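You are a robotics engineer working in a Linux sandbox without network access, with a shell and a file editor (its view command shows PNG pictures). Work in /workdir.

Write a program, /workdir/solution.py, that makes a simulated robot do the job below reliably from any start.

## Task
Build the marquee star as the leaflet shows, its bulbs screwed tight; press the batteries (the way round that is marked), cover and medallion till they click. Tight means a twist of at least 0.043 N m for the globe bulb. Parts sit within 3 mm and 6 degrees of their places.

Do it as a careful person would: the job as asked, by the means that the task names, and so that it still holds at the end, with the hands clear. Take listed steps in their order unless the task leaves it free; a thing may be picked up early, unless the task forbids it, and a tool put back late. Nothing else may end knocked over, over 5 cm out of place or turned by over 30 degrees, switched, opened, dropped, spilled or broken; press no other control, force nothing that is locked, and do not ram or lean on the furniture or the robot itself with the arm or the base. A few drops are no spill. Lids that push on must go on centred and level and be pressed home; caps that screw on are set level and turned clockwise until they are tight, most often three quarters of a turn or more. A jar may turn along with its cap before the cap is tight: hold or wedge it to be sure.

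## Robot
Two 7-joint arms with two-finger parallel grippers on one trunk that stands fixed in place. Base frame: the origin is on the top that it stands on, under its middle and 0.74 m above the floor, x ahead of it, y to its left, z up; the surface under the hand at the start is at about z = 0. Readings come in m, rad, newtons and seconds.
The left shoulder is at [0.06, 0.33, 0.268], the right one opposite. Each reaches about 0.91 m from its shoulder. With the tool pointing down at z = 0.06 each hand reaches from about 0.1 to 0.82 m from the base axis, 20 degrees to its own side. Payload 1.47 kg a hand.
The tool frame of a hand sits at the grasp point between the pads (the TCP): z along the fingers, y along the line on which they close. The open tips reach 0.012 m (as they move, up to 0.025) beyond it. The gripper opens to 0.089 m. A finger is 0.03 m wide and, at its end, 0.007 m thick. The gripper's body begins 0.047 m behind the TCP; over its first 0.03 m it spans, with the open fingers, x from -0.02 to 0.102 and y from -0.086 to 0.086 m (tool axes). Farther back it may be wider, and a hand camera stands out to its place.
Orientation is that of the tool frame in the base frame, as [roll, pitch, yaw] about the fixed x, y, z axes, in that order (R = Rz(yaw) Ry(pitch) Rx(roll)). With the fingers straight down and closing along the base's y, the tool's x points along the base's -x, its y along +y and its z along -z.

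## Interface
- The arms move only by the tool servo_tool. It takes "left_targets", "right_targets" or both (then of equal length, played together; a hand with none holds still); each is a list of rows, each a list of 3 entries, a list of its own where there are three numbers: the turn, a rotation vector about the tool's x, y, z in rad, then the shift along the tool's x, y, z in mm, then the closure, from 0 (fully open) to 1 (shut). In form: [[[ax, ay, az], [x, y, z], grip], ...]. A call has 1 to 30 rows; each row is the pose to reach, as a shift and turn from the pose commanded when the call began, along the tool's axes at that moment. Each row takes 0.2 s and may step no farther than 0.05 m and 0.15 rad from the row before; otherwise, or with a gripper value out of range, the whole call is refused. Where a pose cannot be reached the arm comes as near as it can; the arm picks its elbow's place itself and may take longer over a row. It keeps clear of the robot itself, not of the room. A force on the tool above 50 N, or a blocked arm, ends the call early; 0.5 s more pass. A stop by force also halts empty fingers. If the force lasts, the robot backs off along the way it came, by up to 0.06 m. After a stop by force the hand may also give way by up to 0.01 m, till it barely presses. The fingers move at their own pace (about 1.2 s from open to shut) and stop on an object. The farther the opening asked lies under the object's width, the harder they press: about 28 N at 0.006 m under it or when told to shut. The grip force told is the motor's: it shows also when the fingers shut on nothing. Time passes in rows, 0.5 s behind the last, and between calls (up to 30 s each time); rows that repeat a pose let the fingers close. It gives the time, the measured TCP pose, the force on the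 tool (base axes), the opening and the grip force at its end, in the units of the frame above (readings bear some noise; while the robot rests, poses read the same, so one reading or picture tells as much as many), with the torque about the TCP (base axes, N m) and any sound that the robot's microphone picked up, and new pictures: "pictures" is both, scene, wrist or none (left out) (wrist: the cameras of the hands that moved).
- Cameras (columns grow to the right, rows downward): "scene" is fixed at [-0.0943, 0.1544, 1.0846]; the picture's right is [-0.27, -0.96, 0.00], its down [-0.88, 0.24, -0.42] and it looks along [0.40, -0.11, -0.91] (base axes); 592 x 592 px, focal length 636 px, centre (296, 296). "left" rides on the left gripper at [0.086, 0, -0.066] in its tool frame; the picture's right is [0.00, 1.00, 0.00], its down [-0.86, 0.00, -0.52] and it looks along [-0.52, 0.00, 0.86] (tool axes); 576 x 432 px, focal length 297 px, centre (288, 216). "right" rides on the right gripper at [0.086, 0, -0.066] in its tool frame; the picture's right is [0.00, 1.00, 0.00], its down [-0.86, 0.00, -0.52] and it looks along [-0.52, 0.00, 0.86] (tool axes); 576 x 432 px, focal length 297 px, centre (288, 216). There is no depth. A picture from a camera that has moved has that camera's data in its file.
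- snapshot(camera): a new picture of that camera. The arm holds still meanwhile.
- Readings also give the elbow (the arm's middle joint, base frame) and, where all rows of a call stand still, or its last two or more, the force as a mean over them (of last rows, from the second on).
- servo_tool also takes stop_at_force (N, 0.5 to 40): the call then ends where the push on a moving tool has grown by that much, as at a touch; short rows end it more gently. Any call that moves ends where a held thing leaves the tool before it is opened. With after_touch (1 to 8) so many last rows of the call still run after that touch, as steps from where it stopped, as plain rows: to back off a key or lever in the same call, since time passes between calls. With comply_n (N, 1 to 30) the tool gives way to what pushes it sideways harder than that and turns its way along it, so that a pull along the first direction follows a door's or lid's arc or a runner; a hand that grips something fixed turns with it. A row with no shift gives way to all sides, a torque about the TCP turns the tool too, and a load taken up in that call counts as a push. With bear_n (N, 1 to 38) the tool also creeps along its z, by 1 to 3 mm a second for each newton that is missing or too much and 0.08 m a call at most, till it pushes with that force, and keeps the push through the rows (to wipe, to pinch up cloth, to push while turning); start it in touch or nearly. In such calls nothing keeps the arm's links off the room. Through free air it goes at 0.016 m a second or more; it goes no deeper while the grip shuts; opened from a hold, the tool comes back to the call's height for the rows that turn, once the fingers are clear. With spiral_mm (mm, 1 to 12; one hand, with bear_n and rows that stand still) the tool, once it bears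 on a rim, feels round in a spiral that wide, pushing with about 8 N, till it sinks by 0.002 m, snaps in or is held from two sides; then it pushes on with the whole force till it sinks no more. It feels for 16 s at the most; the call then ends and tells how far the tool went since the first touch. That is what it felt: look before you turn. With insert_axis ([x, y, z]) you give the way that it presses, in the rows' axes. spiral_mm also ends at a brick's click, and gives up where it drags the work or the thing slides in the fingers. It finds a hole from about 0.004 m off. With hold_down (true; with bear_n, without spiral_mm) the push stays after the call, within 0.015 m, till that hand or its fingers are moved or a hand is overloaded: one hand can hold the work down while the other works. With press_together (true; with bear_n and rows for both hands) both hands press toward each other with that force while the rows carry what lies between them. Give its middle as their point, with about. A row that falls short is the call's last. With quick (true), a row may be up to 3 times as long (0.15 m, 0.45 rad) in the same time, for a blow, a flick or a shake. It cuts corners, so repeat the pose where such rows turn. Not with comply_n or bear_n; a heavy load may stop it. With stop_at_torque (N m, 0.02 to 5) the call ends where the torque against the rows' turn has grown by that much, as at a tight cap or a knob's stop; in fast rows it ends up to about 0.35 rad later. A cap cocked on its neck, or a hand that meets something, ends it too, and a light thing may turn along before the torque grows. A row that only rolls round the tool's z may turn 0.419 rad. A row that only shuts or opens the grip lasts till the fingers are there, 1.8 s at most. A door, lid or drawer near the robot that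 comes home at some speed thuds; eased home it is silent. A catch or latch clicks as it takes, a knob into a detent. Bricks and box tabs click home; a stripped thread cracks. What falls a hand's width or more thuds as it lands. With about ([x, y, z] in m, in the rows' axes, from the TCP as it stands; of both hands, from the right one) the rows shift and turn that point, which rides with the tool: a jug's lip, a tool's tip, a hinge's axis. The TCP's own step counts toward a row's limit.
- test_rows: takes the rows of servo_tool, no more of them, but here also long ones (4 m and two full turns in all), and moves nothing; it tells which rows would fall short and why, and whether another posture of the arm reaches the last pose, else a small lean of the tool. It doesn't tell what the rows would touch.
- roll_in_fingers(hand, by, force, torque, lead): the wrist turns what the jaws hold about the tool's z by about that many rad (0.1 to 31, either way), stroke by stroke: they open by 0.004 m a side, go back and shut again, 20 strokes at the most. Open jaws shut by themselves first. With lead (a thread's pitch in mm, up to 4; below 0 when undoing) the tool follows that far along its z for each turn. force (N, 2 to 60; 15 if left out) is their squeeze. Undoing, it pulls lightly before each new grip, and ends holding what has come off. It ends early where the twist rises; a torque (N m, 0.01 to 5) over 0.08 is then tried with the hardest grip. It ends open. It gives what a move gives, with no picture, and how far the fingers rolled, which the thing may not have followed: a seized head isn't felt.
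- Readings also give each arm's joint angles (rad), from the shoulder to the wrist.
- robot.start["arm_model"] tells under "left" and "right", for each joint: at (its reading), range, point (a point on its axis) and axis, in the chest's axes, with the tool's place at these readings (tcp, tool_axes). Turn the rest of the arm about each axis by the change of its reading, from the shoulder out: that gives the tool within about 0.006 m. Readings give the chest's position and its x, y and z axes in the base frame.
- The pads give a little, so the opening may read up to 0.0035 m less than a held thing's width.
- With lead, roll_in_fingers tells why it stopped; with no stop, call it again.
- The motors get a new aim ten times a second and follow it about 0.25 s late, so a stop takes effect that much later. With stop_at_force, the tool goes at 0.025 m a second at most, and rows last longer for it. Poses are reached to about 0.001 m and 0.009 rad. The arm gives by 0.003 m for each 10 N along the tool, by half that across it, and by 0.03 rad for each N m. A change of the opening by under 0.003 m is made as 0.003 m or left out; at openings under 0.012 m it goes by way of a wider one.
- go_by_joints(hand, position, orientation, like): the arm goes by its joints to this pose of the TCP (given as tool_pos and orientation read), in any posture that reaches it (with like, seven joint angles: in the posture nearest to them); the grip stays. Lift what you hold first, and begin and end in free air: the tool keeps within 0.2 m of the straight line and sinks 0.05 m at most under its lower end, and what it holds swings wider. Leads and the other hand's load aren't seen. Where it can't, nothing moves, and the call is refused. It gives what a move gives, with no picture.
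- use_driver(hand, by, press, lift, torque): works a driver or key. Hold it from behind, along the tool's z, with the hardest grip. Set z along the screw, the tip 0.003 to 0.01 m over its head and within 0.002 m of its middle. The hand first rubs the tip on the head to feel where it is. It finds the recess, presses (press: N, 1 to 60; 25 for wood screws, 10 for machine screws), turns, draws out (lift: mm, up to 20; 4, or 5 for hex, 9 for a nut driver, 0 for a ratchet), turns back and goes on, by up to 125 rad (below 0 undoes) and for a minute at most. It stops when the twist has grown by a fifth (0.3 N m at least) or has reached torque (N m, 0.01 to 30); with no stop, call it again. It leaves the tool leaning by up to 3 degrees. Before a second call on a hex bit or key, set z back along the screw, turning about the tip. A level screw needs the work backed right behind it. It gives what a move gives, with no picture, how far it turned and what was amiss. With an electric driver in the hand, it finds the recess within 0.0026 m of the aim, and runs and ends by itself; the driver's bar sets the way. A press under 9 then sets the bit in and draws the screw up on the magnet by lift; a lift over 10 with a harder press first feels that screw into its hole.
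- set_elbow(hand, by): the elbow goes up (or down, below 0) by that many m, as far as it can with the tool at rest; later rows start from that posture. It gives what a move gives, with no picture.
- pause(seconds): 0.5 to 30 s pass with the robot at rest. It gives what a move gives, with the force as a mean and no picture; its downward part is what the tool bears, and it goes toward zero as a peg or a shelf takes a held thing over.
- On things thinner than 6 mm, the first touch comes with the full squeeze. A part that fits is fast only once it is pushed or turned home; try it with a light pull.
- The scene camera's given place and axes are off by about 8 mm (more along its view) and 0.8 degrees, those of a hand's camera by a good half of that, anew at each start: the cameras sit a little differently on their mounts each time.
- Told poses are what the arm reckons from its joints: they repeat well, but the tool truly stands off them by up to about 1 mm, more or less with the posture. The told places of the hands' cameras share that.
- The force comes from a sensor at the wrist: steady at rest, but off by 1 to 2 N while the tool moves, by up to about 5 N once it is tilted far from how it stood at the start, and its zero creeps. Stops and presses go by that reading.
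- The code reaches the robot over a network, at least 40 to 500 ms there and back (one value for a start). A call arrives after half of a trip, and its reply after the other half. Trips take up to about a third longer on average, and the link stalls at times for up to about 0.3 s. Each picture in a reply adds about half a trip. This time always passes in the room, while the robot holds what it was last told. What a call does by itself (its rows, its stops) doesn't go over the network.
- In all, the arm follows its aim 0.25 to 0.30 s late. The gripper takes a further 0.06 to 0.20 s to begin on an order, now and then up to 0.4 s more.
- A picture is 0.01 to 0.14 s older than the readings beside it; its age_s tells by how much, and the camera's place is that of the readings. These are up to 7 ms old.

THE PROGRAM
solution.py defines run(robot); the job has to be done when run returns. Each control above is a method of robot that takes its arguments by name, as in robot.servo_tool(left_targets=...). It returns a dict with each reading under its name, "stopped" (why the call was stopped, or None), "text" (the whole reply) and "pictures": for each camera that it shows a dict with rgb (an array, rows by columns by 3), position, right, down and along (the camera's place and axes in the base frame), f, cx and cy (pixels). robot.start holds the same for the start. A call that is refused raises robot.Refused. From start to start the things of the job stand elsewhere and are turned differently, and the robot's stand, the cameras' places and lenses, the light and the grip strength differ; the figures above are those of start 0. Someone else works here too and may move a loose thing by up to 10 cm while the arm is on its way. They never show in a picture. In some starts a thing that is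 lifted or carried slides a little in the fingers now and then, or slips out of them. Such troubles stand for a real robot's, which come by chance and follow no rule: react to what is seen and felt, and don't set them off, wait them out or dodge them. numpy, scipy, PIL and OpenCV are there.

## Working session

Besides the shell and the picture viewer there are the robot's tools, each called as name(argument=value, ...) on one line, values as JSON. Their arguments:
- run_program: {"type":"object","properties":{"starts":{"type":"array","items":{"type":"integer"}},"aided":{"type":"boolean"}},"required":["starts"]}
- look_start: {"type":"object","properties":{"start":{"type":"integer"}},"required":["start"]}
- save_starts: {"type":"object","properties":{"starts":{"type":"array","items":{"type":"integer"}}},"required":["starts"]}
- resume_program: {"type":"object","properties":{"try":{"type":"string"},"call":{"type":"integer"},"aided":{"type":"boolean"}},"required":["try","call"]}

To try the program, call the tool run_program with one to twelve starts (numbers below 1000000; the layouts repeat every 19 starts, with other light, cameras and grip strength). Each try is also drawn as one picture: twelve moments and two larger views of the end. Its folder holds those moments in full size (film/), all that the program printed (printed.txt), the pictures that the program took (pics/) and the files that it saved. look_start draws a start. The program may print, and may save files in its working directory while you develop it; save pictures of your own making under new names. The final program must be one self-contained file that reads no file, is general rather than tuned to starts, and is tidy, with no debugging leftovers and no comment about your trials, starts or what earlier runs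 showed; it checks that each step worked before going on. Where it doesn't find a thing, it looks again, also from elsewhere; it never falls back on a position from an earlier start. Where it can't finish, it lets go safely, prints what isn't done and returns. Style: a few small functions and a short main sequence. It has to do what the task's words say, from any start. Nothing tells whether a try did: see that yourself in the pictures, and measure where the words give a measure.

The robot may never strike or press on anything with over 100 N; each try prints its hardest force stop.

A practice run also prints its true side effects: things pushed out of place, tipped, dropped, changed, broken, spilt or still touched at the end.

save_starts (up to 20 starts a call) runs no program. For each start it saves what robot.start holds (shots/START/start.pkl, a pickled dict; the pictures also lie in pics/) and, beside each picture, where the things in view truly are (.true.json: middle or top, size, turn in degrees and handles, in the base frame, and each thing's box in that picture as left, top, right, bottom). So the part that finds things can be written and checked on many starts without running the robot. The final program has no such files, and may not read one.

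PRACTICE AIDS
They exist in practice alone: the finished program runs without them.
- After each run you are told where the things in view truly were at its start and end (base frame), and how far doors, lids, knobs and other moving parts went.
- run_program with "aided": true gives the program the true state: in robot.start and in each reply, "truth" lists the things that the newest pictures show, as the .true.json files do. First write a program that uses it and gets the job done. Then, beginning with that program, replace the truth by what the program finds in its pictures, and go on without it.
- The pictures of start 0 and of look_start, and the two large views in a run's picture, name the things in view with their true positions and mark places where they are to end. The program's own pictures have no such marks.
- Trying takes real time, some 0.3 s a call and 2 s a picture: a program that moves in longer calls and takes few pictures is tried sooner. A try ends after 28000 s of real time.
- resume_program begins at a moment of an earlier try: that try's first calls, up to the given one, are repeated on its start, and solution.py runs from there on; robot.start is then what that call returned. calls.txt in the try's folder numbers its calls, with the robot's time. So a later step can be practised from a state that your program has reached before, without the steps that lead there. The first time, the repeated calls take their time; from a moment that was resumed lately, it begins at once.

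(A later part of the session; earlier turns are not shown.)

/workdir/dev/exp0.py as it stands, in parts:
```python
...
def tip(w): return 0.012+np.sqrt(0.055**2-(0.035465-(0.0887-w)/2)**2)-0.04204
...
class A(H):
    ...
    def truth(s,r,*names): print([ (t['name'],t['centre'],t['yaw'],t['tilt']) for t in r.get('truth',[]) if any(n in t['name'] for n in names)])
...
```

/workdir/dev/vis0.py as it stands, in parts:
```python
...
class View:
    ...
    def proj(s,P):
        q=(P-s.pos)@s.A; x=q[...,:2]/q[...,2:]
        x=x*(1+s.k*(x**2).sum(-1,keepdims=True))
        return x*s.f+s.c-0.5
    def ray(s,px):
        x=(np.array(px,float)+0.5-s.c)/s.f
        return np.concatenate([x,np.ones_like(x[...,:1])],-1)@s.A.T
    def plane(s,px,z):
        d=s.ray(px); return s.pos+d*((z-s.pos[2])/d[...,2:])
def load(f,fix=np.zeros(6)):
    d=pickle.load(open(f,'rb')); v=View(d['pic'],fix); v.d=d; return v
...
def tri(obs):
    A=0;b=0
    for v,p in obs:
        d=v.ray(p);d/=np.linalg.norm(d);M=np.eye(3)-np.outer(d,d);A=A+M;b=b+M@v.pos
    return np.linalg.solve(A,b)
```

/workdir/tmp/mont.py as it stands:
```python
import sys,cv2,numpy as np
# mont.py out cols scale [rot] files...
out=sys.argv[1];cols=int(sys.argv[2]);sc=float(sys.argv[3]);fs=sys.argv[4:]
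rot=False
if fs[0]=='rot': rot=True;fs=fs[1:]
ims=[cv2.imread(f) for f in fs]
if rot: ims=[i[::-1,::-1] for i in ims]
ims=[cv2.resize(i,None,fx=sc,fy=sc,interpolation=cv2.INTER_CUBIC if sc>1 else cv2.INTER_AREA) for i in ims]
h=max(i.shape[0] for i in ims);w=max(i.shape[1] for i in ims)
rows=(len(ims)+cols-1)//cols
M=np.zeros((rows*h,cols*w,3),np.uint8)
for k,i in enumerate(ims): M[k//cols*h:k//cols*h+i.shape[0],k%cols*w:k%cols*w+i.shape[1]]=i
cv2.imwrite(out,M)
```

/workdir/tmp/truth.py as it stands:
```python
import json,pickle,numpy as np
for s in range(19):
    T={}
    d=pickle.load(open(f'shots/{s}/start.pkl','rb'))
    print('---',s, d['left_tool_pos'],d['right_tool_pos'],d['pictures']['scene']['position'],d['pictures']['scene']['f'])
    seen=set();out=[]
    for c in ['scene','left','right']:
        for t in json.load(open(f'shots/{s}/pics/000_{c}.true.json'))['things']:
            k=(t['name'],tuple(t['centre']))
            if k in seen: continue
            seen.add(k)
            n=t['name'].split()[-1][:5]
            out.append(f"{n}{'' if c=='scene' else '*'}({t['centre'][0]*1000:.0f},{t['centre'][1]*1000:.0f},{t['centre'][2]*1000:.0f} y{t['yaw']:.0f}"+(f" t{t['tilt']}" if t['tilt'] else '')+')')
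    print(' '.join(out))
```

resume_program(try="runs/006_start0", call=127, aided=true)

```text
start 0: the program ran to its end; ended at 372 s after 31 calls; force stops 0; side effects: none; picture: runs/007_start0/film.png
truly, at the start (base frame, m): star shell middle [0.345, 0.17, 0.021], turned -90.0 degrees; star face middle [0.335, 0.465, 0.01], turned -175.0 degrees; battery middle [0.171, -0.027, 0.011], turned -110.0 degrees; battery middle [0.215, -0.043, 0.011], turned 70.0 degrees; battery cover middle [0.249, -0.186, 0.008], turned 22.0 degrees; globe bulb middle [0.477, -0.29, 0.016], turned -126.0 degrees; globe bulb middle [0.108, -0.165, 0.016], turned -127.0 degrees; globe bulb middle [0.29, -0.367, 0.016], turned -95.0 degrees; globe bulb middle [0.381, 0.025, 0.022], turned 111.0 degrees; globe bulb middle [0.175, -0.326, 0.016], turned -114.0 degrees; medallion middle [0.597, -0.133, 0.013], turned 59.0 degrees; leaflet middle [0.632, 0.203, 0.133], turned -83.0 degrees; bulb holder middle [0.382, -0.105, 0.01], turned -90.0 degrees; battery rest middle [0.193, -0.035, 0.004], turned -110.0 degrees
truly, at the end (base frame, m): star shell middle [0.379, 0.166, 0.021], turned -120.0 degrees; star face middle [0.365, 0.16, 0.038], turned 168.0 degrees; globe bulb middle [0.353, 0.102, 0.051], turned -130.0 degrees; globe bulb middle [0.108, -0.165, 0.016], turned -127.0 degrees; globe bulb middle [0.29, -0.367, 0.016], turned -95.0 degrees; globe bulb middle [0.391, 0.012, 0.022], turned 101.0 degrees; globe bulb middle [0.175, -0.326, 0.016], turned -114.0 degrees; medallion middle [0.334, 0.168, 0.044], turned 100.0 degrees; battery rest middle [0.193, -0.035, 0.004], turned -110.0 degrees; leaflet middle [0.632, 0.216, 0.133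], turned -83.0 degrees; bulb holder middle [0.382, -0.105, 0.01], turned -90.0 degrees
st at the wrist rose to the torque asked for fingers rolled: 0.035 strokes: 2 stopped: the twist at the wrist rose to the torque asked for
311.8 the twist at the wrist rose to the torque asked for {'stopped': 'the twist at the wrist rose to the torque asked for', 'time': 311.8, 'fingers rolled': 0.035, 'strokes': 2}
[{'name': 'globe bulb', 'centre': [0.353, 0.101, 0.051], 'size': [0.04, 0.04, 0.06], 'yaw': -109.0, 'tilt': 0, 'foot_top_z': [0.021, 0.081]}] [-102.0]
roll p 353.3 101.9 76.3 F -0.3 0.1 -0.1 T -0.02 -0.04 0.01 w 58.0 0.0 the twist at the wrist rose to the torque asked for fingers rolled: 0.035 strokes: 2 stopped: the twist at the wrist rose to the torque asked for
324.9 the twist at the wrist rose to the torque asked for {'stopped': 'the twist at the wrist rose to the torque asked for', 'time': 324.9, 'fingers rolled': 0.035, 'strokes': 2}
[{'name': 'globe bulb', 'centre': [0.353, 0.101, 0.051], 'size': [0.04, 0.04, 0.06], 'yaw': -114.0, 'tilt': 0, 'foot_top_z': [0.021, 0.081]}] [-106.0]
gripped p 353.3 101.9 76.4 F -0.3 0.1 0.1 T 0.0 -0.03 0.0 w 39.6 27.1 
time: 328.8
left_tool_pos: [0.3533, 0.1019, 0.0764]
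left_orientation: [-3.136, -0.002, -1.794]
left_wrist_force: [-0.3, 0.1, 0.1]
left_mean force: [-0.38, 0.15, 0.0]
left_wrist_torque: [0.0, -0.03, 0.0]
left_gripper_width: 0.0396
left_grip_force: 27.1
left_joint angles: [0.468, -0.049, 0.195, 2.595, 0.017, 0.588, -1.145]
left_elbow: [0.0891, 0.304, 0.5629]
right_tool_pos: [0.2001, -0.4503, 0.4502]
twist p 353.5 102.0 76.4 F -2.2 0.6 0.4 T 0.01 -0.05 0.23 w 39.6 27.4 
[([0.353, 0.102, 0.051], -119.0)] [-109.0]
twist p 353.6 102.1 76.4 F -0.2 -0.1 0.1 T -0.01 -0.03 0.21 w 39.6 27.1 
[([0.353, 0.102, 0.051], -125.0)] [-115.0]
twist p 353.2 101.9 76.4 F -1.4 0.5 0.2 T 0.05 -0.02 0.24 w 39.6 27.2 
[([0.353, 0.102, 0.051], -130.0)] [-120.0]
fly p 597.0 -133.7 119.7 F -0.2 0.6 -0.3 T -0.07 -0.02 0.0 w 59.9 0.1 
medal p 597.4 -133.0 31.6 F -0.3 0.0 0.1 T 0.0 -0.04 0.01 w 41.2 27.2 
fly p 332.4 169.6 130.4 F -0.3 0.2 -0.4 T -0.02 -0.05 0.0 w 41.2 27.3 
touch p 332.9 169.2 62.4 F -0.5 0.3 0.7 T -0.04 -0.06 0.0 w 41.2 27.3 stopped in row 16 (left hand): the force on the tool changed by as much as was asked; the comma
press p 334.3 168.6 62.3 F -2.2 0.5 9.9 T 0.07 -0.05 0.02 w 41.2 27.9 
press p 334.4 168.6 62.2 F -5.5 1.9 19.8 T -0.01 0.12 -0.08 w 41.2 27.5 
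[('star shell', [0.379, 0.166, 0.021], -120.0, 0), ('star face', [0.365, 0.16, 0.038], 168.0, 0), ('medallion', [0.334, 0.168, 0.044], 100.0, 0)]
```

```bash
cd /workdir
cat > tmp/meas5.py <<'E'
import sys;sys.path.insert(0,'dev')
from vis0 import *
np.set_printoptions(precision=3,suppress=True,linewidth=150)
V={s:View(pickle.load(open(f'shots/{s}/start.pkl','rb'))['pictures']['scene']) for s in range(19)}
print('table far edge s0',V[0].plane([[285,128],[447,91]],0), 's3',V[3].plane([[0,303],[250,232],[330,205]],0),'s6',V[6].plane([[213,160],[480,180]],0))
print('rail',tri([(V[0],(0,0)),(V[2],(0,0))]))
print('bracket front',V[0].plane([[344,447],[376,441]],0.1), tri([(V[0],(360,444)),(V[2],(303,426)),(V[14],(237,361)),(V[15],(205,427))]))
print('bracket disc',tri([(V[0],(392,549)),(V[2],(265,527)),(V[14],(149,427)),(V[15],(93,503))]))
print('pole foot',tri([(V[0],(380,497)),(V[2],(287,470)),(V[14],(190,392)),(V[15],(150,462))]))
print('pole top',V[13].ray([437,50]),V[13].pos, V[13].pos+V[13].ray([437,50])*(-V[13].pos[1]/V[13].ray([437,50])[1]))
for s,p in [(8,(570,0)),(8,(485,305)),(8,(428,312)),(8,(540,318)),(8,(440,352)),(8,(504,352)),(3,(444,0))]:
    d=V[s].ray(p);print(s,p,V[s].pos+d*(-V[s].pos[1]/d[1]))
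print('leaflet bottom',V[0].plane([[78,286],[286,212]],0),'top',V[0].plane([[250,61]],0.265))
out=[]
for s in (0,3,1):
    X,Y=np.meshgrid(np.arange(1.1,-.3,-.004),np.arange(.9,-.9,-.004),indexing='ij')
    p=V[s].proj(np.stack([X,Y,0*X],-1)).astype(np.float32)
    im=cv2.remap(V[s].pic['rgb'][...,::-1],p[...,0],p[...,1],1)
    im[25::50]=255;im[:,25::50]=255
    out.append(im)
cv2.imwrite('tmp/m.png',np.hstack(out))
E
python3 tmp/meas5.py; head -3 runs/007_start0/printed.txt | cut -c1-200
```

```text
table far edge s0 [[ 0.767 -0.062  0.   ]
 [ 0.77  -0.431  0.   ]] s3 [[ 0.909 -0.384  0.   ]
 [ 0.287 -0.315  0.   ]
 [-0.007 -0.307  0.   ]] s6 [[ 0.78  -0.479  0.   ]
 [ 0.123 -0.518  0.   ]]
rail [0.112 0.195 0.898]
bracket front [[ 0.073  0.031  0.1  ]
 [ 0.068 -0.02   0.1  ]] [0.076 0.005 0.085]
bracket disc [-0.08   0.005  0.095]
pole foot [-0.004  0.003  0.107]
pole top [ 0.363 -0.908 -0.406] [-0.843  1.717  1.548] [-0.156  0.     0.779]
8 (570, 0) [-0.136  0.     0.557]
8 (485, 305) [-0.036  0.     0.113]
8 (428, 312) [0.066 0.    0.085]
8 (540, 318) [-0.126  0.     0.107]
8 (440, 352) [0.04  0.    0.021]
8 (504, 352) [-0.073  0.     0.043]
3 (444, 0) [-0.014  0.     0.557]
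leaflet bottom [[ 0.512  0.412  0.   ]
 [ 0.565 -0.009  0.   ]] top [[0.71  0.011 0.265]]
roll p 353.9 101.6 76.0 F -0.2 0.3 -0.1 T -0.04 -0.03 0.0 w 58.0 0.0 the twist at the wrist rose to the torque asked for fingers rolled: 1.1 strokes: 3 stopped: the twist at the wrist rose to the torq
298.8 the twist at the wrist rose to the torque asked for {'stopped': 'the twist at the wrist rose to the torque asked for', 'time': 298.8, 'fingers rolled': 1.1, 'strokes': 3}
[{'name': 'globe bulb', 'centre': [0.354, 0.101, 0.051], 'size': [0.04, 0.04, 0.06], 'yaw': -105.0, 'tilt': 0, 'foot_top_z': [0.021, 0.081]}] [-96.0]
```

View /workdir/tmp/m.png

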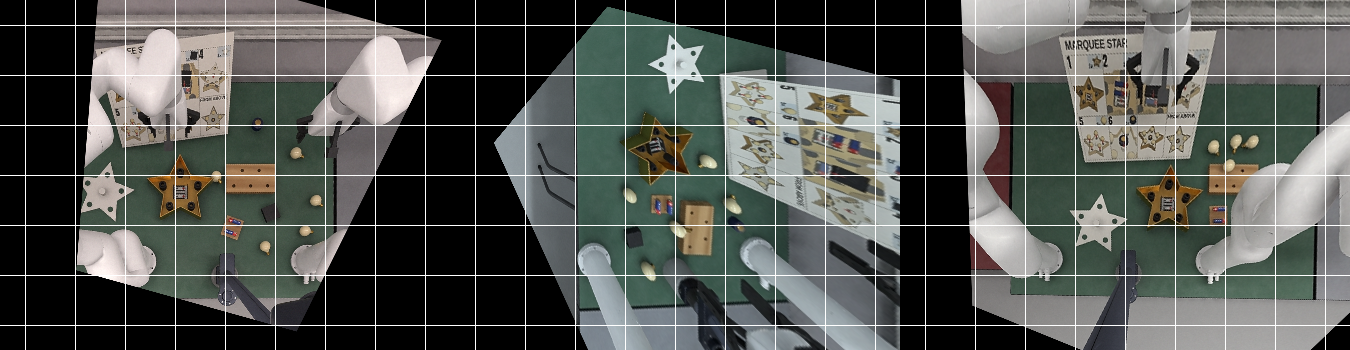

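```bash
cd /workdir; mkdir -p src; cat > src/a_geometry.py <<'E'
"""Builds the marquee star: batteries, cover, face, five bulbs, medallion.

Lengths are in metres and angles in radians. A pose is a 4 x 4 matrix; most functions take stacks of them.
"""
from collections import namedtuple

import cv2
import numpy as np
from numpy.linalg import inv, norm
from scipy import ndimage
from scipy.optimize import least_squares
from scipy.spatial import ConvexHull
from scipy.spatial.distance import cdist
from scipy.spatial.transform import Rotation


class Setback(Exception):
    """A step did not work out; it may be tried again."""


# ---------------------------------------------------------------- geometry

def vectors(x=0.0, y=0.0, z=0.0):
    return np.stack(np.broadcast_arrays(x, y, z), -1).astype(float)


def frame(position=(0, 0, 0), rotvec=(0, 0, 0)):
    position, rotvec = np.broadcast_arrays(np.asarray(position, float), np.asarray(rotvec, float))
    pose = np.zeros(position.shape[:-1] + (4, 4))
    pose[..., :3, :3] = Rotation.from_rotvec(np.array(rotvec).reshape(-1, 3)).as_matrix().reshape(pose[..., :3, :3].shape)
    pose[..., :3, 3] = position
    pose[..., 3, 3] = 1
    return pose


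def shift(x=0.0, y=0.0, z=0.0):
    return frame(vectors(x, y, z))


def turn(x=0.0, y=0.0, z=0.0):
    return frame(rotvec=vectors(x, y, z))


def spot(pose):
    return pose[..., :3, 3]


def rotvec(pose):
    return Rotation.from_matrix(pose[..., :3, :3]).as_rotvec()


def heading(pose):
    return np.arctan2(pose[..., 1, 0], pose[..., 0, 0])


def apply(pose, points):
    return points @ np.swapaxes(pose[..., :3, :3], -1, -2) + pose[..., None, :3, 3]


def combine(*stacks):
    """Every product of one pose from each stack."""
    poses = np.eye(4)[None]
    for stack in stacks:
        poses = (poses[:, None] @ np.reshape(stack, (-1, 4, 4))).reshape(-1, 4, 4)
    return poses


def unit(vector):
    return vector / np.maximum(norm(vector, axis=-1, keepdims=True), 1e-12)


def around(count):
    return np.arange(count) * 2 * np.pi / count


def ring(radius, z, count=24):
    return vectors(radius * np.cos(around(count)), radius * np.sin(around(count)), z)


def star(outer, inner, z):
    return ring(np.array([outer, inner] * 5), z, 10)


def rectangle(half_x, half_y, z):
    return vectors(half_x * np.array([1, -1, -1, 1]), half_y * np.array([1, 1, -1, -1]), z)


def grid(x, y, z):
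    return vectors(*np.meshgrid(x, y, z)).reshape(-1, 3)


def sheet(half_x, half_y, z, step=0.006):
    return grid(*(np.linspace(-half, half, int(2 * half / step) + 2) for half in (half_x, half_y)), z)


def sides(corners, step):
    """Points along a closed polygon, and its direction at each."""
    points, directions = [], []
    for start, end in zip(corners, np.roll(corners, -1, 0)):
        count = max(1, round(norm(end - start) / step))
        points.append(start + np.outer((np.arange(count) + 0.5) / count, end - start))
        directions.append(np.tile(unit(end - start), (count, 1)))
    return np.vstack(points), np.vstack(directions)


def spheres(points, radius=0.0):
    return np.c_[points, np.broadcast_to(radius, len(points))]


E
cat > src/b_arm.py <<'E'
# ---------------------------------------------------------------- the robot

FULL_OPENING = 0.0887
DOWN = turn(y=np.pi)
CAMERA = frame((0.086, 0, -0.066), (0, -0.541, 0))
PARKED = np.array([0, -0.1, 0, 1.0, 0, 1.2, 0])
LINK_RADII = np.array([.09, .07, .065, .07, .085, .07, .065, .06, .06, .06, .055, .05])
POST = np.vstack([spheres(ring(0.035, 0.025, 12) - (0.01, 0, 0), 0.025),
                  spheres(sheet(0.085, 0.012, 0.085, 0.015) - (0.028, 0, 0), 0.022),
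                  spheres(np.linspace((-0.015, 0, 0.12), (-0.17, 0, 0.85), 26), 0.035)])


def fingertip(opening):
    """How far the fingertips reach beyond the TCP; the fingers swing on a parallelogram."""
    return np.sqrt(0.055 ** 2 - (opening / 2 - 0.0089) ** 2) - 0.0297


def hand_boxes(opening):
    """The hand as boxes (lowest corner, highest corner) on its +y side; it is symmetric."""
    tip, pad = fingertip(opening), opening / 2
    return np.array([[(-.016, pad, tip - .02), (.016, pad + .008, tip)],
                     [(-.016, pad, tip - .036), (.016, pad + .014, tip - .02)],
                     [(-.02, pad, tip - .1), (.02, pad + .04, tip - .036)],
                     [(-.03, -.055, -.077), (.04, .055, -.047)],
                     [(-.045, -.06, -.15), (.045, .06, -.077)],
                     [(0, -.025, -.105), (.105, .025, -.047)]])


def corners(boxes):
    both = np.concatenate([boxes, boxes * (1, -1, 1)])
    return np.array([grid(*box.T) for box in both])


class Chain:
    """Kinematics of one arm."""

    def __init__(self, model, chest):
        self.zero = np.array(model["at"])
        self.limits = np.array(model["range"])
        self.points = apply(chest, np.array(model["point"]))
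        self.axes = unit(np.array(model["axis"])) @ chest[:3, :3].T
        self.tool = chest @ frame(model["tcp"], Rotation.from_matrix(np.array(model["tool_axes"]).T).as_rotvec())
        self.shoulder = self.points[0]

    def forward(self, joints):
        """Tool poses, and a point on and the axis of each joint."""
        pose, points, axes = np.tile(np.eye(4), (len(joints), 1, 1)), [], []
        for point, axis, angle in zip(self.points, self.axes, (joints - self.zero).T[..., None, None]):
            points.append(pose[:, :3, :3] @ point + spot(pose))
            axes.append(pose[:, :3, :3] @ axis)
            cross = np.cross(np.eye(3), axis)
            pose[:, :3, :3] = pose[:, :3, :3] @ (np.eye(3) + np.sin(angle) * cross + (1 - np.cos(angle)) * (cross @ cross))
            pose[:, :3, 3] = points[-1] - pose[:, :3, :3] @ point
        return pose @ self.tool, np.stack(points, 1), np.stack(axes, 1)

    def solve(self, poses, seeds):
        """Joint angles near the seeds, and whether they reach the poses."""
        joints, low, high = seeds.copy(), self.limits[:, 0] + 0.06, self.limits[:, 1] - 0.06
        low[3] = 0.55
        for damping in np.geomspace(3e-3, 1e-5, 22):
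            tool, points, axes = self.forward(joints)
            error = np.c_[spot(poses) - spot(tool), 0.3 * (poses[:, :3, 2] - tool[:, :3, 2])]
            jacobian = np.concatenate([np.cross(axes, spot(tool)[:, None] - points),
                                       0.3 * np.cross(axes, tool[:, None, :3, 2])], -1)
            square = jacobian.transpose(0, 2, 1) @ jacobian + damping * np.eye(6)
            step = (jacobian @ np.linalg.solve(square, error[..., None]))[..., 0]
            joints = np.clip(joints + step / np.maximum(1, abs(step).max(1, keepdims=True) / 0.5), low, high)
        roll = heading(inv(tool) @ poses) * np.sign((axes[:, 6] * tool[:, :3, 2]).sum(1))
        joints[:, 6] = (joints[:, 6] + roll + np.pi) % (2 * np.pi) - np.pi
        return joints, (norm(error, axis=1) < 1e-3) & (abs(joints[:, 6]) < high[6])

    def seeds(self, poses, swivel):
        wrist = spot(poses @ shift(z=-0.25)) - self.shoulder
        joints = np.tile([swivel, -0.3, -swivel, 2.1, 0, 0.9, 0], (len(poses), 1))
        joints[:, 0] += self.axes[0, 2] * np.arctan2(wrist[:, 1], wrist[:, 0])
        return joints

    def strain(self, joints):
        """A cost for postures that are near a joint's end, stretched out or low at the elbow."""
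        room = np.minimum(joints - self.limits[:, 0], self.limits[:, 1] - joints)
        room[:, 3] = np.minimum(room[:, 3], joints[:, 3] - 0.55)
        drop = 0.3 - (self.forward(joints)[1][:, 3, 2] - self.shoulder[2])
        return (np.maximum(0, 1 - room / 0.4) ** 2).sum(1) + 0.1 * joints[:, 2] ** 2 + 0.03 * joints[:, 4] ** 2 + drop

    def links(self, joints):
        """Centres of the spheres (LINK_RADII) that hold the links from the shoulder to the flange."""
        tool, points, _ = self.forward(joints)
        knots = np.stack([points[:, 0], points[:, 3], points[:, 5], points[:, 6], spot(tool @ shift(z=-0.19))], 1)
        place = np.array([0, .25, .5, .75, 1, 1.2, 1.4, 1.6, 1.8, 2, 3, 4])
        weights = np.maximum(0, 1 - abs(place[:, None] - np.arange(5)))
        return weights @ knots


class Arm:
    """One arm: its commands and its latest readings."""

    def __init__(self, robot, name):
        self.robot, self.name = robot, name
        chest = frame(robot.start["chest position"],
                      Rotation.from_matrix(np.array(robot.start["chest axes"]).T).as_rotvec())
        self.chain = Chain(robot.start["arm_model"][name], chest)
        self.mount = np.eye(4)
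        self.load, self.hold = None, None
        self.read(robot.start)
        self.aim, self.opening = self.pose, self.width

    def read(self, reply):
        self.reply = reply
        self.pose = frame(reply[self.name + "_tool_pos"],
                          Rotation.from_euler("xyz", reply[self.name + "_orientation"]).as_rotvec())
        self.joints = np.array(reply[self.name + "_joint angles"])
        self.width = reply[self.name + "_gripper_width"]

    def body(self):
        column = np.linspace(self.chain.shoulder * (1, 1, 0), self.chain.shoulder, 9)
        return np.vstack([spheres(column, 0.055), spheres(ring(0.06, 0, 16) + column[0], 0.012),
                          spheres(self.chain.links(self.joints[None])[0], LINK_RADII),
                          spheres(apply(self.pose, vectors(z=(-0.13, -0.08, -0.03))), 0.09)])

    def servo(self, goal, count, **options):
        """Plays rows on the straight line to the goal; returns why they were stopped, if they were."""
        start = self.aim
        step = inv(start) @ goal
        closure = float(np.clip(1 - self.opening / FULL_OPENING, 0, 1))
        rows = [[list(rotvec(step) * part), list(spot(step) * part * 1000), closure]
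                for part in np.arange(1, count + 1) / count]
        self.read(self.robot.servo_tool(**{self.name + "_targets": rows}, **options))
        self.aim = goal
        if self.reply["stopped"] or "bear_n" in options:
            way = np.array([0, 0, 1.0]) if "bear_n" in options else unit(spot(goal) - spot(start))
            self.aim = frame(way * (way @ (spot(self.pose) - spot(goal)))) @ goal
        miss = inv(self.aim) @ self.pose
        if norm(spot(miss)) > 0.004 or norm(rotvec(miss)) > 0.025:
            self.aim = self.pose
        return self.reply["stopped"]

    def move(self, goal, pace=0.025, **options):
        step = inv(self.aim) @ goal
        count = max(norm(spot(step)) / pace, norm(rotvec(step)) / 0.1)
        return self.servo(goal, int(np.clip(np.ceil(count), 1, 30)), **options)

    def reach(self, goal, **options):
        stopped = self.move(goal, **options)
        if stopped or norm(spot(self.pose) - spot(goal)) > 0.004:
            raise Setback(f"the {self.name} hand did not get there: {stopped}")

    def set_opening(self, opening):
        self.opening = opening
        self.servo(self.aim, 1)

    def swing(self, joints):
        goal = self.chain.forward(joints[None])[0][0]
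        self.read(self.robot.go_by_joints(hand=self.name, position=list(spot(goal)), like=list(joints),
                                          orientation=list(Rotation.from_matrix(goal[:3, :3]).as_euler("xyz"))))
        self.aim = self.pose if self.reply["stopped"] else goal
        if self.reply["stopped"]:
            raise Setback(f"the {self.name} arm was stopped: {self.reply['stopped']}")


E
cat > src/e_plan.py <<'E'
# ---------------------------------------------------------------- keeping clear

def hand_clearance(poses, opening, obstacles, wall):
    """The gap between the hand at each pose and the obstacles (spheres), the table and the wall."""
    boxes = hand_boxes(opening)
    extremes = apply(poses, corners(boxes).reshape(-1, 3))
    gaps = np.minimum(extremes[..., 2].min(1) + 0.004, (wall[3] - extremes @ wall[:3]).min(1))
    middles, halves = boxes.mean(1), (boxes[:, 1] - boxes[:, 0]) / 2
    for index, back in enumerate(inv(poses)):
        local = apply(back, obstacles[:, :3])
        local[:, 1] = abs(local[:, 1])
        near = (abs(local - (0.03, 0, -0.06)).max(1) - obstacles[:, 3] < 0.12)
        outside = norm(np.maximum(abs(local[near, None] - middles) - halves, 0), axis=2)
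        gaps[index] = min(gaps[index], (outside - obstacles[near, 3:]).min(initial=0.03))
    return gaps


def sphere_clearance(centres, radii, obstacles, wall):
    """The gap between each set of spheres and the obstacles and the wall."""
    gaps = (wall[3] - centres @ wall[:3] - radii).min(1)
    tall = obstacles[obstacles[:, 2] + obstacles[:, 3] > (centres[..., 2] - radii).min() - 0.03]
    for index, group in enumerate(centres):
        gaps[index] = min(gaps[index], (cdist(tall[:, :3], group) - tall[:, 3:] - radii).min(initial=0.03))
    return gaps


def crowding(gaps, least, ample):
    return np.where(gaps < least, np.inf, 2 * np.maximum(0, (ample - gaps) / (ample - least)) ** 2)


def postures(world, arm, poses):
    """The cost of the arm's best posture for each tool pose (infinite if there is none), and its joints."""
    chain, obstacles = arm.chain, world.obstacles(arm, parked=True)
    costs, best = np.full(len(poses), np.inf), np.zeros((len(poses), 7))
    for swivel in (0.0, 0.7, -0.7, 1.4, -1.4):
        todo = np.flatnonzero((costs > 0.4) & (norm(spot(poses @ shift(z=-0.247)) - chain.shoulder, axis=1) < 0.73))
        joints, reached = chain.solve(poses[todo], chain.seeds(poses[todo], swivel))
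        todo, joints = todo[reached], joints[reached]
        if len(todo):
            gaps = sphere_clearance(chain.links(joints)[:, 2:], LINK_RADII[2:], obstacles, world.wall)
            cost = chain.strain(joints) + crowding(gaps, 0.005, 0.025)
            better = cost < costs[todo]
            costs[todo[better]], best[todo[better]] = cost[better], joints[better]
    return costs, best


def rate(world, arm, poses, opening, ignore=(), approach=None):
    """The cost of working at each tool pose, coming straight from the approach poses."""
    obstacles = np.vstack([world.obstacles(arm, ignore, parked=True), arm.body()[:25]])
    costs = crowding(hand_clearance(poses, opening, obstacles, world.wall), 0.001, 0.008)
    free = np.flatnonzero(np.isfinite(costs))
    strain, joints = postures(world, arm, poses[free])
    costs[free] += strain
    if approach is not None:
        free, joints = free[np.isfinite(strain)], joints[np.isfinite(strain)]
        above, reached = arm.chain.solve(approach[free], joints)
        reached &= abs(above - joints).max(1, initial=0) < 1.0
        costs[free] += np.where(reached, arm.chain.strain(above) / 2, np.inf)
        for poses_on_way in (approach[free], (approach[free] + poses[free]) / 2):
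            costs[free] += crowding(hand_clearance(poses_on_way, opening, obstacles, world.wall), 0.001, 0.008)
    return costs


def way_clearance(world, arm, joints):
    """The gap to the surroundings at each of a series of postures, with what the hand holds."""
    tools, obstacles = arm.chain.forward(joints)[0], world.obstacles(arm)
    gaps = np.minimum(hand_clearance(tools, arm.width, np.vstack([obstacles, arm.body()[:25]]), world.wall),
                      sphere_clearance(arm.chain.links(joints)[:, 2:], LINK_RADII[2:], obstacles, world.wall))
    if arm.load:
        solid = arm.load.kind.solid[::3]
        centres = apply(tools @ arm.hold, solid[:, :3])
        gaps = np.minimum(gaps, sphere_clearance(centres, solid[:, 3], np.vstack([obstacles, arm.body()[:25]]), world.wall))
        gaps = np.minimum(gaps, (centres[..., 2] - solid[:, 3]).min(1))
    return gaps


def routes(arm, goal):
    """Ways through joint space to the goal posture: the direct one, then ever higher and wider ones."""
    ends = np.array([arm.joints, goal])
    yield ends
    tools = arm.chain.forward(ends)[0]
    for outward in (0.0, 0.08, -0.08):
        for height in (0.04, 0.08, 0.14, 0.22, 0.32):
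            away = outward * unit((spot(tools) - arm.chain.shoulder) * (1, 1, 0))
            rise = np.maximum(0, spot(tools)[:, 2].min() + height - spot(tools)[:, 2])
            raised, _ = arm.chain.solve(frame(away + vectors(z=rise)) @ tools, ends)
            raised[:, 6] = ends[:, 6]
            yield np.array([ends[0], *raised, ends[1]])
            middle = np.array([raised[:, 0].mean(), -0.2, 0, 2.0, 0, 1.35, ends[:, 6].mean()])
            yield np.array([ends[0], raised[0], middle, raised[1], ends[1]])


def legs(arm, start, end):
    """Splits a joint move until the tool stays near the straight line in each piece."""
    path = spot(arm.chain.forward(np.linspace(start, end, 9))[0])
    line = np.linspace(path[0], path[-1], 9)
    if norm(path - line, axis=1).max() < 0.12 and path[:, 2].min() > line[:, 2].min() - 0.03:
        return [end] if abs(end - start).max() > 0.004 else []
    return legs(arm, start, (start + end) / 2) + legs(arm, (start + end) / 2, end)


def go_to_posture(world, arm, goal):
    best, best_gap = None, -np.inf
    enough = min(0.018, way_clearance(world, arm, np.array([arm.joints, goal])).min() - 0.002)
    for route in routes(arm, goal):
        way = np.vstack([np.linspace(a, b, int(abs(b - a).max() / 0.07) + 3) for a, b in zip(route, route[1:])])
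        gap = way_clearance(world, arm, way).min()
        if gap > best_gap:
            best, best_gap = route, gap
        if gap >= enough:
            break
    if best_gap < min(enough, 0.004):
        raise Setback(f"no clear way for the {arm.name} arm")
    for start, end in zip(best, best[1:]):
        for joints in legs(arm, start, end):
            arm.swing(joints)


def park(world, arm):
    if abs(arm.joints - PARKED)[:6].max() > 0.1:
        go_to_posture(world, arm, np.append(PARKED[:6], np.clip(arm.joints[6], -2.5, 2.5)))


def travel(world, arm, pose, working=None):
    """Takes the tool to the pose through free air, in the posture that suits the working pose."""
    costs, joints = postures(world, arm, (pose if working is None else working)[None])
    joints, reached = arm.chain.solve(pose[None], joints)
    if not (np.isfinite(costs[0]) and reached[0]):
        raise Setback(f"out of the {arm.name} arm's reach")
    park(world, world.other(arm))
    go_to_posture(world, arm, joints[0])


def viewpoint(camera, yaw, lean):
    """The tool pose that puts its camera there, looking down and leaning toward the yaw."""
    return frame(camera) @ turn(z=yaw) @ turn(y=-lean) @ DOWN @ inv(CAMERA)


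E
cat > dev/rec.py <<'E'
import pickle as _pk, time as _tm
class Recorder:
    """dev only: logs every call and reply"""
    def __init__(s,robot):
        s._r=robot; s.start=robot.start; s.Refused=robot.Refused; s.n=0; s.f=open('log.pkl','wb'); s.t0=_tm.time(); s.wait=0
        _pk.dump(('start',{},robot.start),s.f)
    def __getattr__(s,name):
        fn=getattr(s._r,name)
        def call(**kw):
            t=_tm.time()
            try: r=fn(**kw)
            except s.Refused as e:
                _pk.dump((name,kw,str(e)),s.f); s.f.flush(); print('  REFUSED',name,str(e)[:200]); raise
            s.wait+=_tm.time()-t; s.n+=1
            _pk.dump((name,kw,r),s.f); s.f.flush()
            return r
        return call
def read_log(path):
    out=[]
    with open(path,'rb') as f:
        while True:
            try: out.append(_pk.load(f))
            except EOFError: return out
E
cat src/a_geometry.py src/b_arm.py src/e_plan.py > solution.py; cat >> solution.py <<'E'
exec(open('/workdir/dev/rec.py').read())
class W:
    def __init__(s,robot):
        s.arms=[Arm(robot,'left'),Arm(robot,'right')]; s.wall=np.array([0,0,1,5.]); s.extra=np.zeros((0,4))
    def other(s,a): return s.arms[a is s.arms[0]]
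    def obstacles(s,arm,ignore=(),parked=False):
        b=s.other(arm).body()
        return np.vstack([POST,b[:30] if parked else b,s.extra])
def run(robot):
    robot=Recorder(robot); w=W(robot)
    T=list(robot.start['truth'])
    for a in w.arms: a.reach(shift(z=max(0,0.36-spot(a.pose)[2]))@a.pose)
    for a,s in zip(w.arms,(1,-1)):
        for x,y,yaw,lean in ((0.42,0.28,0.9,0.4),(0.45,0.1,0.0,0.25),(0.3,0.08,-0.9,0.0),(0.36,0.25,-2.4,0.3)):
            try:
                travel(w,a,viewpoint((x,s*y,0.46),s*yaw,lean)); r=robot.snapshot(camera=a.name); T+=r['truth']
                print(a.name,a.joints,a.reply[a.name+'_elbow'])
            except (Setback,robot.Refused) as e: print('fail',e)
    print('real',_tm.time()-robot.t0,robot.wait,a.reply['time'])
E
```

```text
(no output)
```

run_program(starts=[0,1,3], aided=true)

```text
start 0: the program ran to its end; ended at 41 s after 21 calls; force stops 0; side effects: none; picture: runs/008_start0/film.png
truly, at the start (base frame, m): star shell middle [0.345, 0.17, 0.021], turned -90.0 degrees; star face middle [0.335, 0.465, 0.01], turned -175.0 degrees; battery middle [0.171, -0.027, 0.011], turned -110.0 degrees; battery middle [0.215, -0.043, 0.011], turned 70.0 degrees; battery cover middle [0.249, -0.186, 0.008], turned 22.0 degrees; globe bulb middle [0.477, -0.29, 0.016], turned -126.0 degrees; globe bulb middle [0.108, -0.165, 0.016], turned -127.0 degrees; globe bulb middle [0.29, -0.367, 0.016], turned -95.0 degrees; globe bulb middle [0.381, 0.025, 0.022], turned 111.0 degrees; globe bulb middle [0.175, -0.326, 0.016], turned -114.0 degrees; medallion middle [0.597, -0.133, 0.013], turned 59.0 degrees; leaflet middle [0.632, 0.203, 0.133], turned -83.0 degrees; bulb holder middle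 [0.382, -0.105, 0.01], turned -90.0 degrees; battery rest middle [0.193, -0.035, 0.004], turned -110.0 degrees
truly, at the end (base frame, m): star shell middle [0.345, 0.17, 0.021], turned -90.0 degrees; star face middle [0.335, 0.465, 0.01], turned -175.0 degrees; battery middle [0.171, -0.027, 0.011], turned -110.0 degrees; battery middle [0.215, -0.043, 0.011], turned 70.0 degrees; battery cover middle [0.249, -0.186, 0.008], turned 22.0 degrees; globe bulb middle [0.477, -0.29, 0.016], turned -126.0 degrees; globe bulb middle [0.108, -0.165, 0.016], turned -127.0 degrees; globe bulb middle [0.29, -0.367, 0.016], turned -95.0 degrees; globe bulb middle [0.381, 0.025, 0.022], turned 111.0 degrees; globe bulb middle [0.175, -0.326, 0.016], turned -114.0 degrees; medallion middle [0.597, -0.133, 0.013], turned 59.0 degrees; bulb holder middle [0.382, -0.105, 0.01], turned -90.0 degrees; battery rest middle [0.193, -0.035, 0.004], turned -110.0 degrees
left [-0.049 -0.14  -0.033  1.735  0.096  1.646 -2.325] [0.0709, 0.332, 0.5651]
left [ 0.391  0.424  0.03   1.035  0.108  1.948 -2.693] [0.215, 0.2641, 0.514]
left [ 1.833  0.398 -1.274  1.438  0.195  2.091  2.777] [0.076, 0.1941, 0.5318]
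left [ 0.565 -0.716  0.07   2.257 -0.194  1.548  1.361] [-0.0709, 0.4089, 0.5231]
right [-0.007 -0.145 -0.073  1.744  0.098  1.639 -2.316] [0.069, -0.3339, 0.5661]
right [ 0.393  0.424  0.026  1.037  0.11   1.948 -2.7  ] [0.215, -0.264, 0.5129]
right [ 1.833  0.422 -1.293  1.429  0.209  2.1    2.758] [0.0739, -0.1879, 0.5291]
right [ 0.565 -0.716  0.066  2.255 -0.19   1.55   1.354] [-0.071, -0.409, 0.5242]
real 52.393407583236694 50.70480465888977 40.4

start 1: the program ran to its end; ended at 46 s after 22 calls; force stops 0; side effects: none; picture: runs/008_start1/film.png
truly, at the start (base frame, m): star shell middle [0.296, -0.151, 0.021], turned -91.0 degrees; star face middle [0.213, 0.129, 0.01], turned -97.0 degrees; battery middle [0.218, -0.355, 0.011], turned -88.0 degrees; battery middle [0.264, -0.353, 0.011], turned 92.0 degrees; battery cover middle [0.207, -0.472, 0.008], turned -132.0 degrees; globe bulb middle [0.498, -0.33, 0.016], turned -107.0 degrees; globe bulb middle [0.214, -0.641, 0.016], turned -72.0 degrees; globe bulb middle [0.522, -0.465, 0.016], turned 122.0 degrees; globe bulb middle [0.412, -0.372, 0.036], turned -90.0 degrees; globe bulb middle [0.517, -0.41, 0.016], turned -157.0 degrees; medallion middle [0.324, -0.552, 0.013], turned 28.0 degrees; leaflet middle [0.555, -0.021, 0.133], turned -87.0 degrees; bulb holder middle [0.382, -0.405, 0.01], turned -90.0 degrees; battery rest middle [0.241, -0.354, 0.004], turned -88.0 degrees; zero-shaped numeral middle [0.25, -1.057, 0.008], turned -85.0 degrees
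truly, at the end (base frame, m): star shell middle [0.296, -0.151, 0.021], turned -91.0 degrees; star face middle [0.213, 0.129, 0.01], turned -97.0 degrees; battery middle [0.218, -0.355, 0.011], turned -88.0 degrees; battery middle [0.264, -0.353, 0.011], turned 92.0 degrees; battery cover middle [0.207, -0.472, 0.008], turned -132.0 degrees; globe bulb middle [0.498, -0.33, 0.016], turned -107.0 degrees; globe bulb middle [0.214, -0.641, 0.016], turned -72.0 degrees; globe bulb middle [0.522, -0.465, 0.016], turned 122.0 degrees; globe bulb middle [0.412, -0.372, 0.036], turned -90.0 degrees; globe bulb middle [0.517, -0.41, 0.016], turned -157.0 degrees; medallion middle [0.324, -0.552, 0.013], turned 28.0 degrees; battery rest middle [0.241, -0.354, 0.004], turned -88.0 degrees; leaflet middle [0.555, -0.021, 0.133], turned -87.0 degrees; bulb holder middle [0.382, -0.405, 0.01], turned -90.0 degrees
left [-0.031 -0.143 -0.051  1.738  0.098  1.646 -2.321] [0.0699, 0.3331, 0.566]
left [ 0.387  0.422  0.033  1.038  0.108  1.946 -2.698] [0.215, 0.265, 0.514]
left [ 1.824  0.4   -1.267  1.435  0.195  2.093  2.772] [0.076, 0.193, 0.532]
left [ 0.562 -0.716  0.07   2.255 -0.19   1.548  1.358] [-0.0711, 0.4081, 0.524]
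right [ 0.014 -0.145 -0.087  1.74   0.087  1.641 -2.314] [0.069, -0.334, 0.566]
right [ 0.396  0.424  0.017  1.037  0.117  1.95  -2.697] [0.2151, -0.264, 0.513]
right [ 1.833  0.412 -1.286  1.433  0.206  2.096  2.765] [0.0749, -0.1911, 0.5311]
right [ 0.564 -0.714  0.068  2.255 -0.194  1.548  1.356] [-0.071, -0.4087, 0.5239]
real 58.05345344543457 56.38833212852478 45.6

start 3: the program ran to its end; ended at 39 s after 21 calls; force stops 0; side effects: none; picture: runs/008_start3/film.png
truly, at the start (base frame, m): star shell middle [0.521, 0.087, 0.021], turned -77.0 degrees; star face middle [0.826, -0.015, 0.01], turned 0.0 degrees; battery middle [0.271, 0.076, 0.011], turned 177.0 degrees; battery middle [0.268, 0.03, 0.011], turned -3.0 degrees; battery cover middle [0.148, 0.173, 0.008], turned -80.0 degrees; globe bulb middle [0.031, 0.118, 0.016], turned -120.0 degrees; globe bulb middle [0.324, 0.187, 0.016], turned -87.0 degrees; globe bulb middle [0.192, 0.001, 0.022], turned 94.0 degrees; globe bulb middle [0.441, -0.111, 0.016], turned 178.0 degrees; globe bulb middle [0.279, -0.214, 0.016], turned -74.0 degrees; medallion middle [0.188, -0.239, 0.013], turned 67.0 degrees; leaflet middle [0.581, -0.303, 0.133], turned -176.0 degrees; battery rest middle [0.27, 0.053, 0.004], turned 177.0 degrees; bulb holder middle [0.182, -0.074, 0.01], turned 176.0 degrees
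truly, at the end (base frame, m): star shell middle [0.521, 0.087, 0.021], turned -77.0 degrees; star face middle [0.826, -0.015, 0.01], turned 0.0 degrees; battery middle [0.271, 0.076, 0.011], turned 177.0 degrees; battery middle [0.268, 0.03, 0.011], turned -3.0 degrees; battery cover middle [0.148, 0.173, 0.008], turned -80.0 degrees; globe bulb middle [0.031, 0.118, 0.016], turned -120.0 degrees; globe bulb middle [0.324, 0.187, 0.016], turned -87.0 degrees; globe bulb middle [0.192, 0.001, 0.022], turned 94.0 degrees; globe bulb middle [0.441, -0.111, 0.016], turned 178.0 degrees; globe bulb middle [0.279, -0.214, 0.016], turned -74.0 degrees; medallion middle [0.188, -0.239, 0.013], turned 67.0 degrees; bulb holder middle [0.182, -0.074, 0.01], turned 176.0 degrees; leaflet middle [0.581, -0.303, 0.133], turned -176.0 degrees; battery rest middle [0.27, 0.053, 0.004], turned 177.0 degrees
left [-0.044 -0.143 -0.042  1.738  0.099  1.642 -2.32 ] [0.0701, 0.3331, 0.566]
left [ 0.393  0.419  0.024  1.044  0.113  1.946 -2.698] [0.214, 0.2649, 0.5141]
left [ 1.838  0.417 -1.295  1.435  0.208  2.096  2.763] [0.074, 0.19, 0.5299]
left [ 0.564 -0.717  0.07   2.257 -0.192  1.546  1.361] [-0.0709, 0.409, 0.523]
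right [ 0.037 -0.145 -0.108  1.74   0.084  1.639 -2.307] [0.0691, -0.3352, 0.566]
right [ 0.387  0.417  0.03   1.044  0.108  1.944 -2.697] [0.2139, -0.2651, 0.5149]
right [ 1.847  0.407 -1.295  1.44   0.201  2.089  2.768] [0.0731, -0.1922, 0.531]
fail the right arm was stopped: stopped (right hand): the arm was blocked; the commanded pose is now the measured one
real 50.04230356216431 48.41834473609924 39.0
```

```bash
cd /workdir; for s in 0 1 3; do stat -c '%y %n' runs/008_start$s/solution.py runs/008_start$s/printed.txt runs/008_start$s/film.png; done; cat > tmp/t.py <<'E'
import numpy as np,cv2
exec(open('dev/rec.py').read())
L=read_log('runs/008_start3/log.pkl')
for n,kw,r in L[-2:]: print(n,np.round(kw.get('like',0),2),r['right_joint angles'],r['right_elbow'],r['right_tool_pos'],r['right_wrist_force'])
ims=[list(r['pictures'].values())[0]['rgb'][...,::-1] for n,kw,r in L if n=='snapshot']
ims.append(cv2.resize(cv2.imread('runs/008_start3/film/'+sorted(__import__('os').listdir('runs/008_start3/film'))[-1]),(576,432)))
cv2.imwrite('tmp/m.png',cv2.resize(np.vstack([np.hstack(ims[:4]),np.hstack(ims[4:])]),None,fx=.75,fy=.75,interpolation=3))
E
python3 tmp/t.py
```

```text
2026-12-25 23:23:40.166235790 +0000 runs/008_start0/solution.py
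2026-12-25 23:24:36.287693408 +0000 runs/008_start0/printed.txt
1970-01-01 00:00:00.000000000 +0000 runs/008_start0/film.png
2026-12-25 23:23:41.208346074 +0000 runs/008_start1/solution.py
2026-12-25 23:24:43.147693408 +0000 runs/008_start1/printed.txt
1970-01-01 00:00:00.000000000 +0000 runs/008_start1/film.png
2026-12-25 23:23:41.504397743 +0000 runs/008_start3/solution.py
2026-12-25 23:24:35.527693408 +0000 runs/008_start3/printed.txt
1970-01-01 00:00:00.000000000 +0000 runs/008_start3/film.png
go_by_joints [ 1.23 -0.15 -0.63  1.85 -0.    1.82  2.07] [1.164, -0.143, -0.572, 1.845, 0.005, 1.824, 2.059] [0.0871, -0.339, 0.5641] [0.3431, -0.1425, 0.3328] [-0.2, -0.3, 0.2]
go_by_joints [ 0.61 -0.71  0.04  2.25 -0.21  1.55  1.38] [0.813, -0.365, -0.216, 2.014, -0.058, 1.703, 1.73] [0.0289, -0.3789, 0.56] [0.3305, -0.1662, 0.3504] [-0.2, -0.1, -0.2]
```

View /workdir/tmp/m.png

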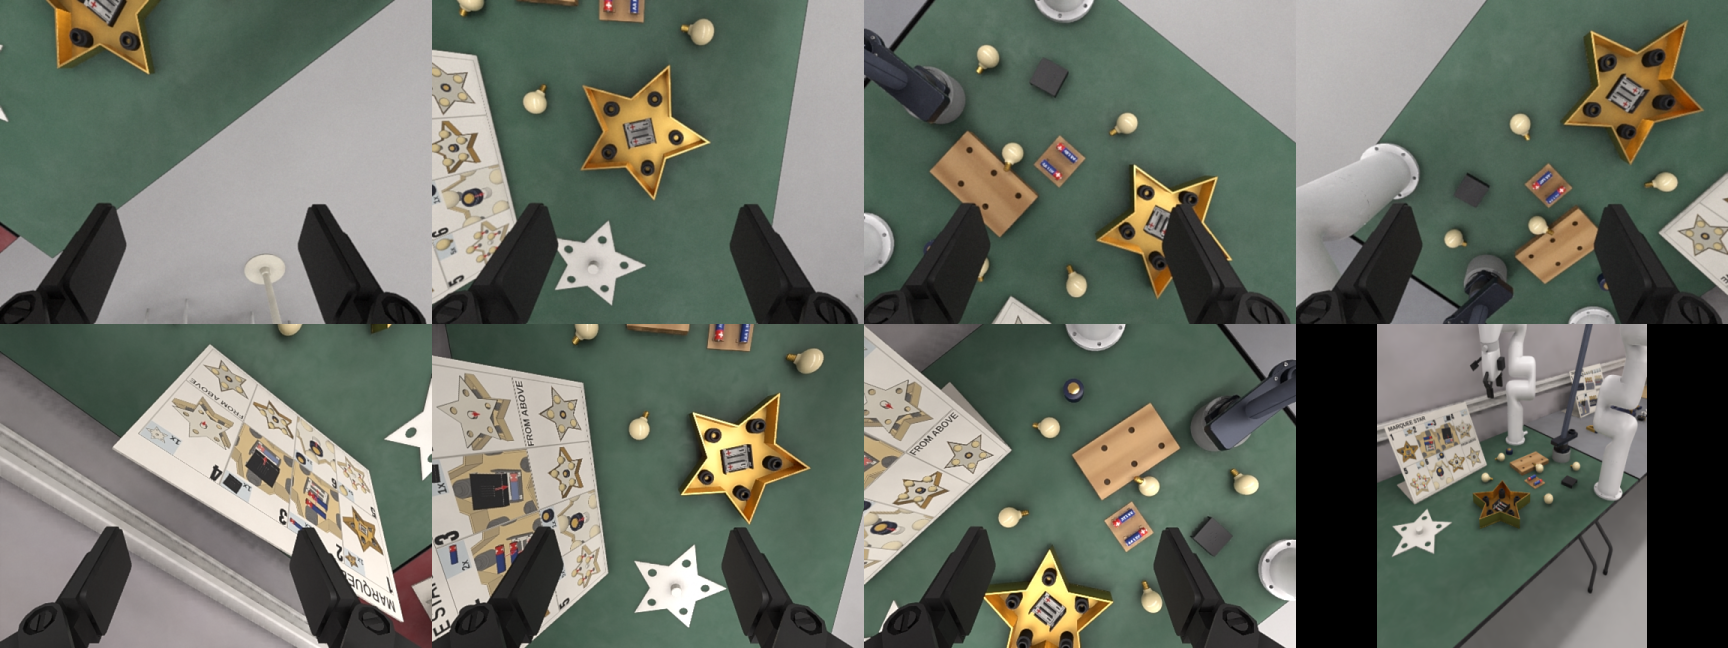

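```bash
cd /workdir; cat > tmp/t.py <<'E'
import sys;sys.path.insert(0,'dev')
from vis0 import *
np.set_printoptions(precision=3,suppress=True,linewidth=150)
exec(open('dev/rec.py').read())
L=read_log('runs/008_start3/log.pkl')
V=[View(list(r['pictures'].values())[0]) for n,kw,r in L if n=='snapshot']
S=View(L[0][2]['pictures']['scene'])
print('edge',V[4].plane([[5,25],[190,140]],0))
def yz(v,p):
    d=v.ray(p);return v.pos[1:],d[1:]
def X(a,b):
    t=np.linalg.solve(np.c_[a[1],-b[1]],b[0]-a[0]);return a[0]+t[0]*a[1]
for p in [(0,112),(0,128),(0,145),(0,180),(0,196)]: print(p,[X(yz(V[4],p),yz(S,q)) for q in [(0,180),(0,215)]])
a=cv2.resize(S.pic['rgb'][100:330,:300,::-1],None,fx=2,fy=2)[:432]
cv2.imwrite('tmp/m.png',np.hstack([V[4].pic['rgb'][:,:300,::-1],a]))
E
python3 tmp/t.py
```

```text
edge [[ 0.077 -0.453  0.   ]
 [ 0.348 -0.43   0.   ]]
(0, 112) [array([-0.409,  0.254]), array([-0.468,  0.159])]
(0, 128) [array([-0.423,  0.249]), array([-0.489,  0.151])]
(0, 145) [array([-0.438,  0.244]), array([-0.513,  0.142])]
(0, 180) [array([-0.476,  0.232]), array([-0.573,  0.118])]
(0, 196) [array([-0.496,  0.225]), array([-0.605,  0.106])]
```

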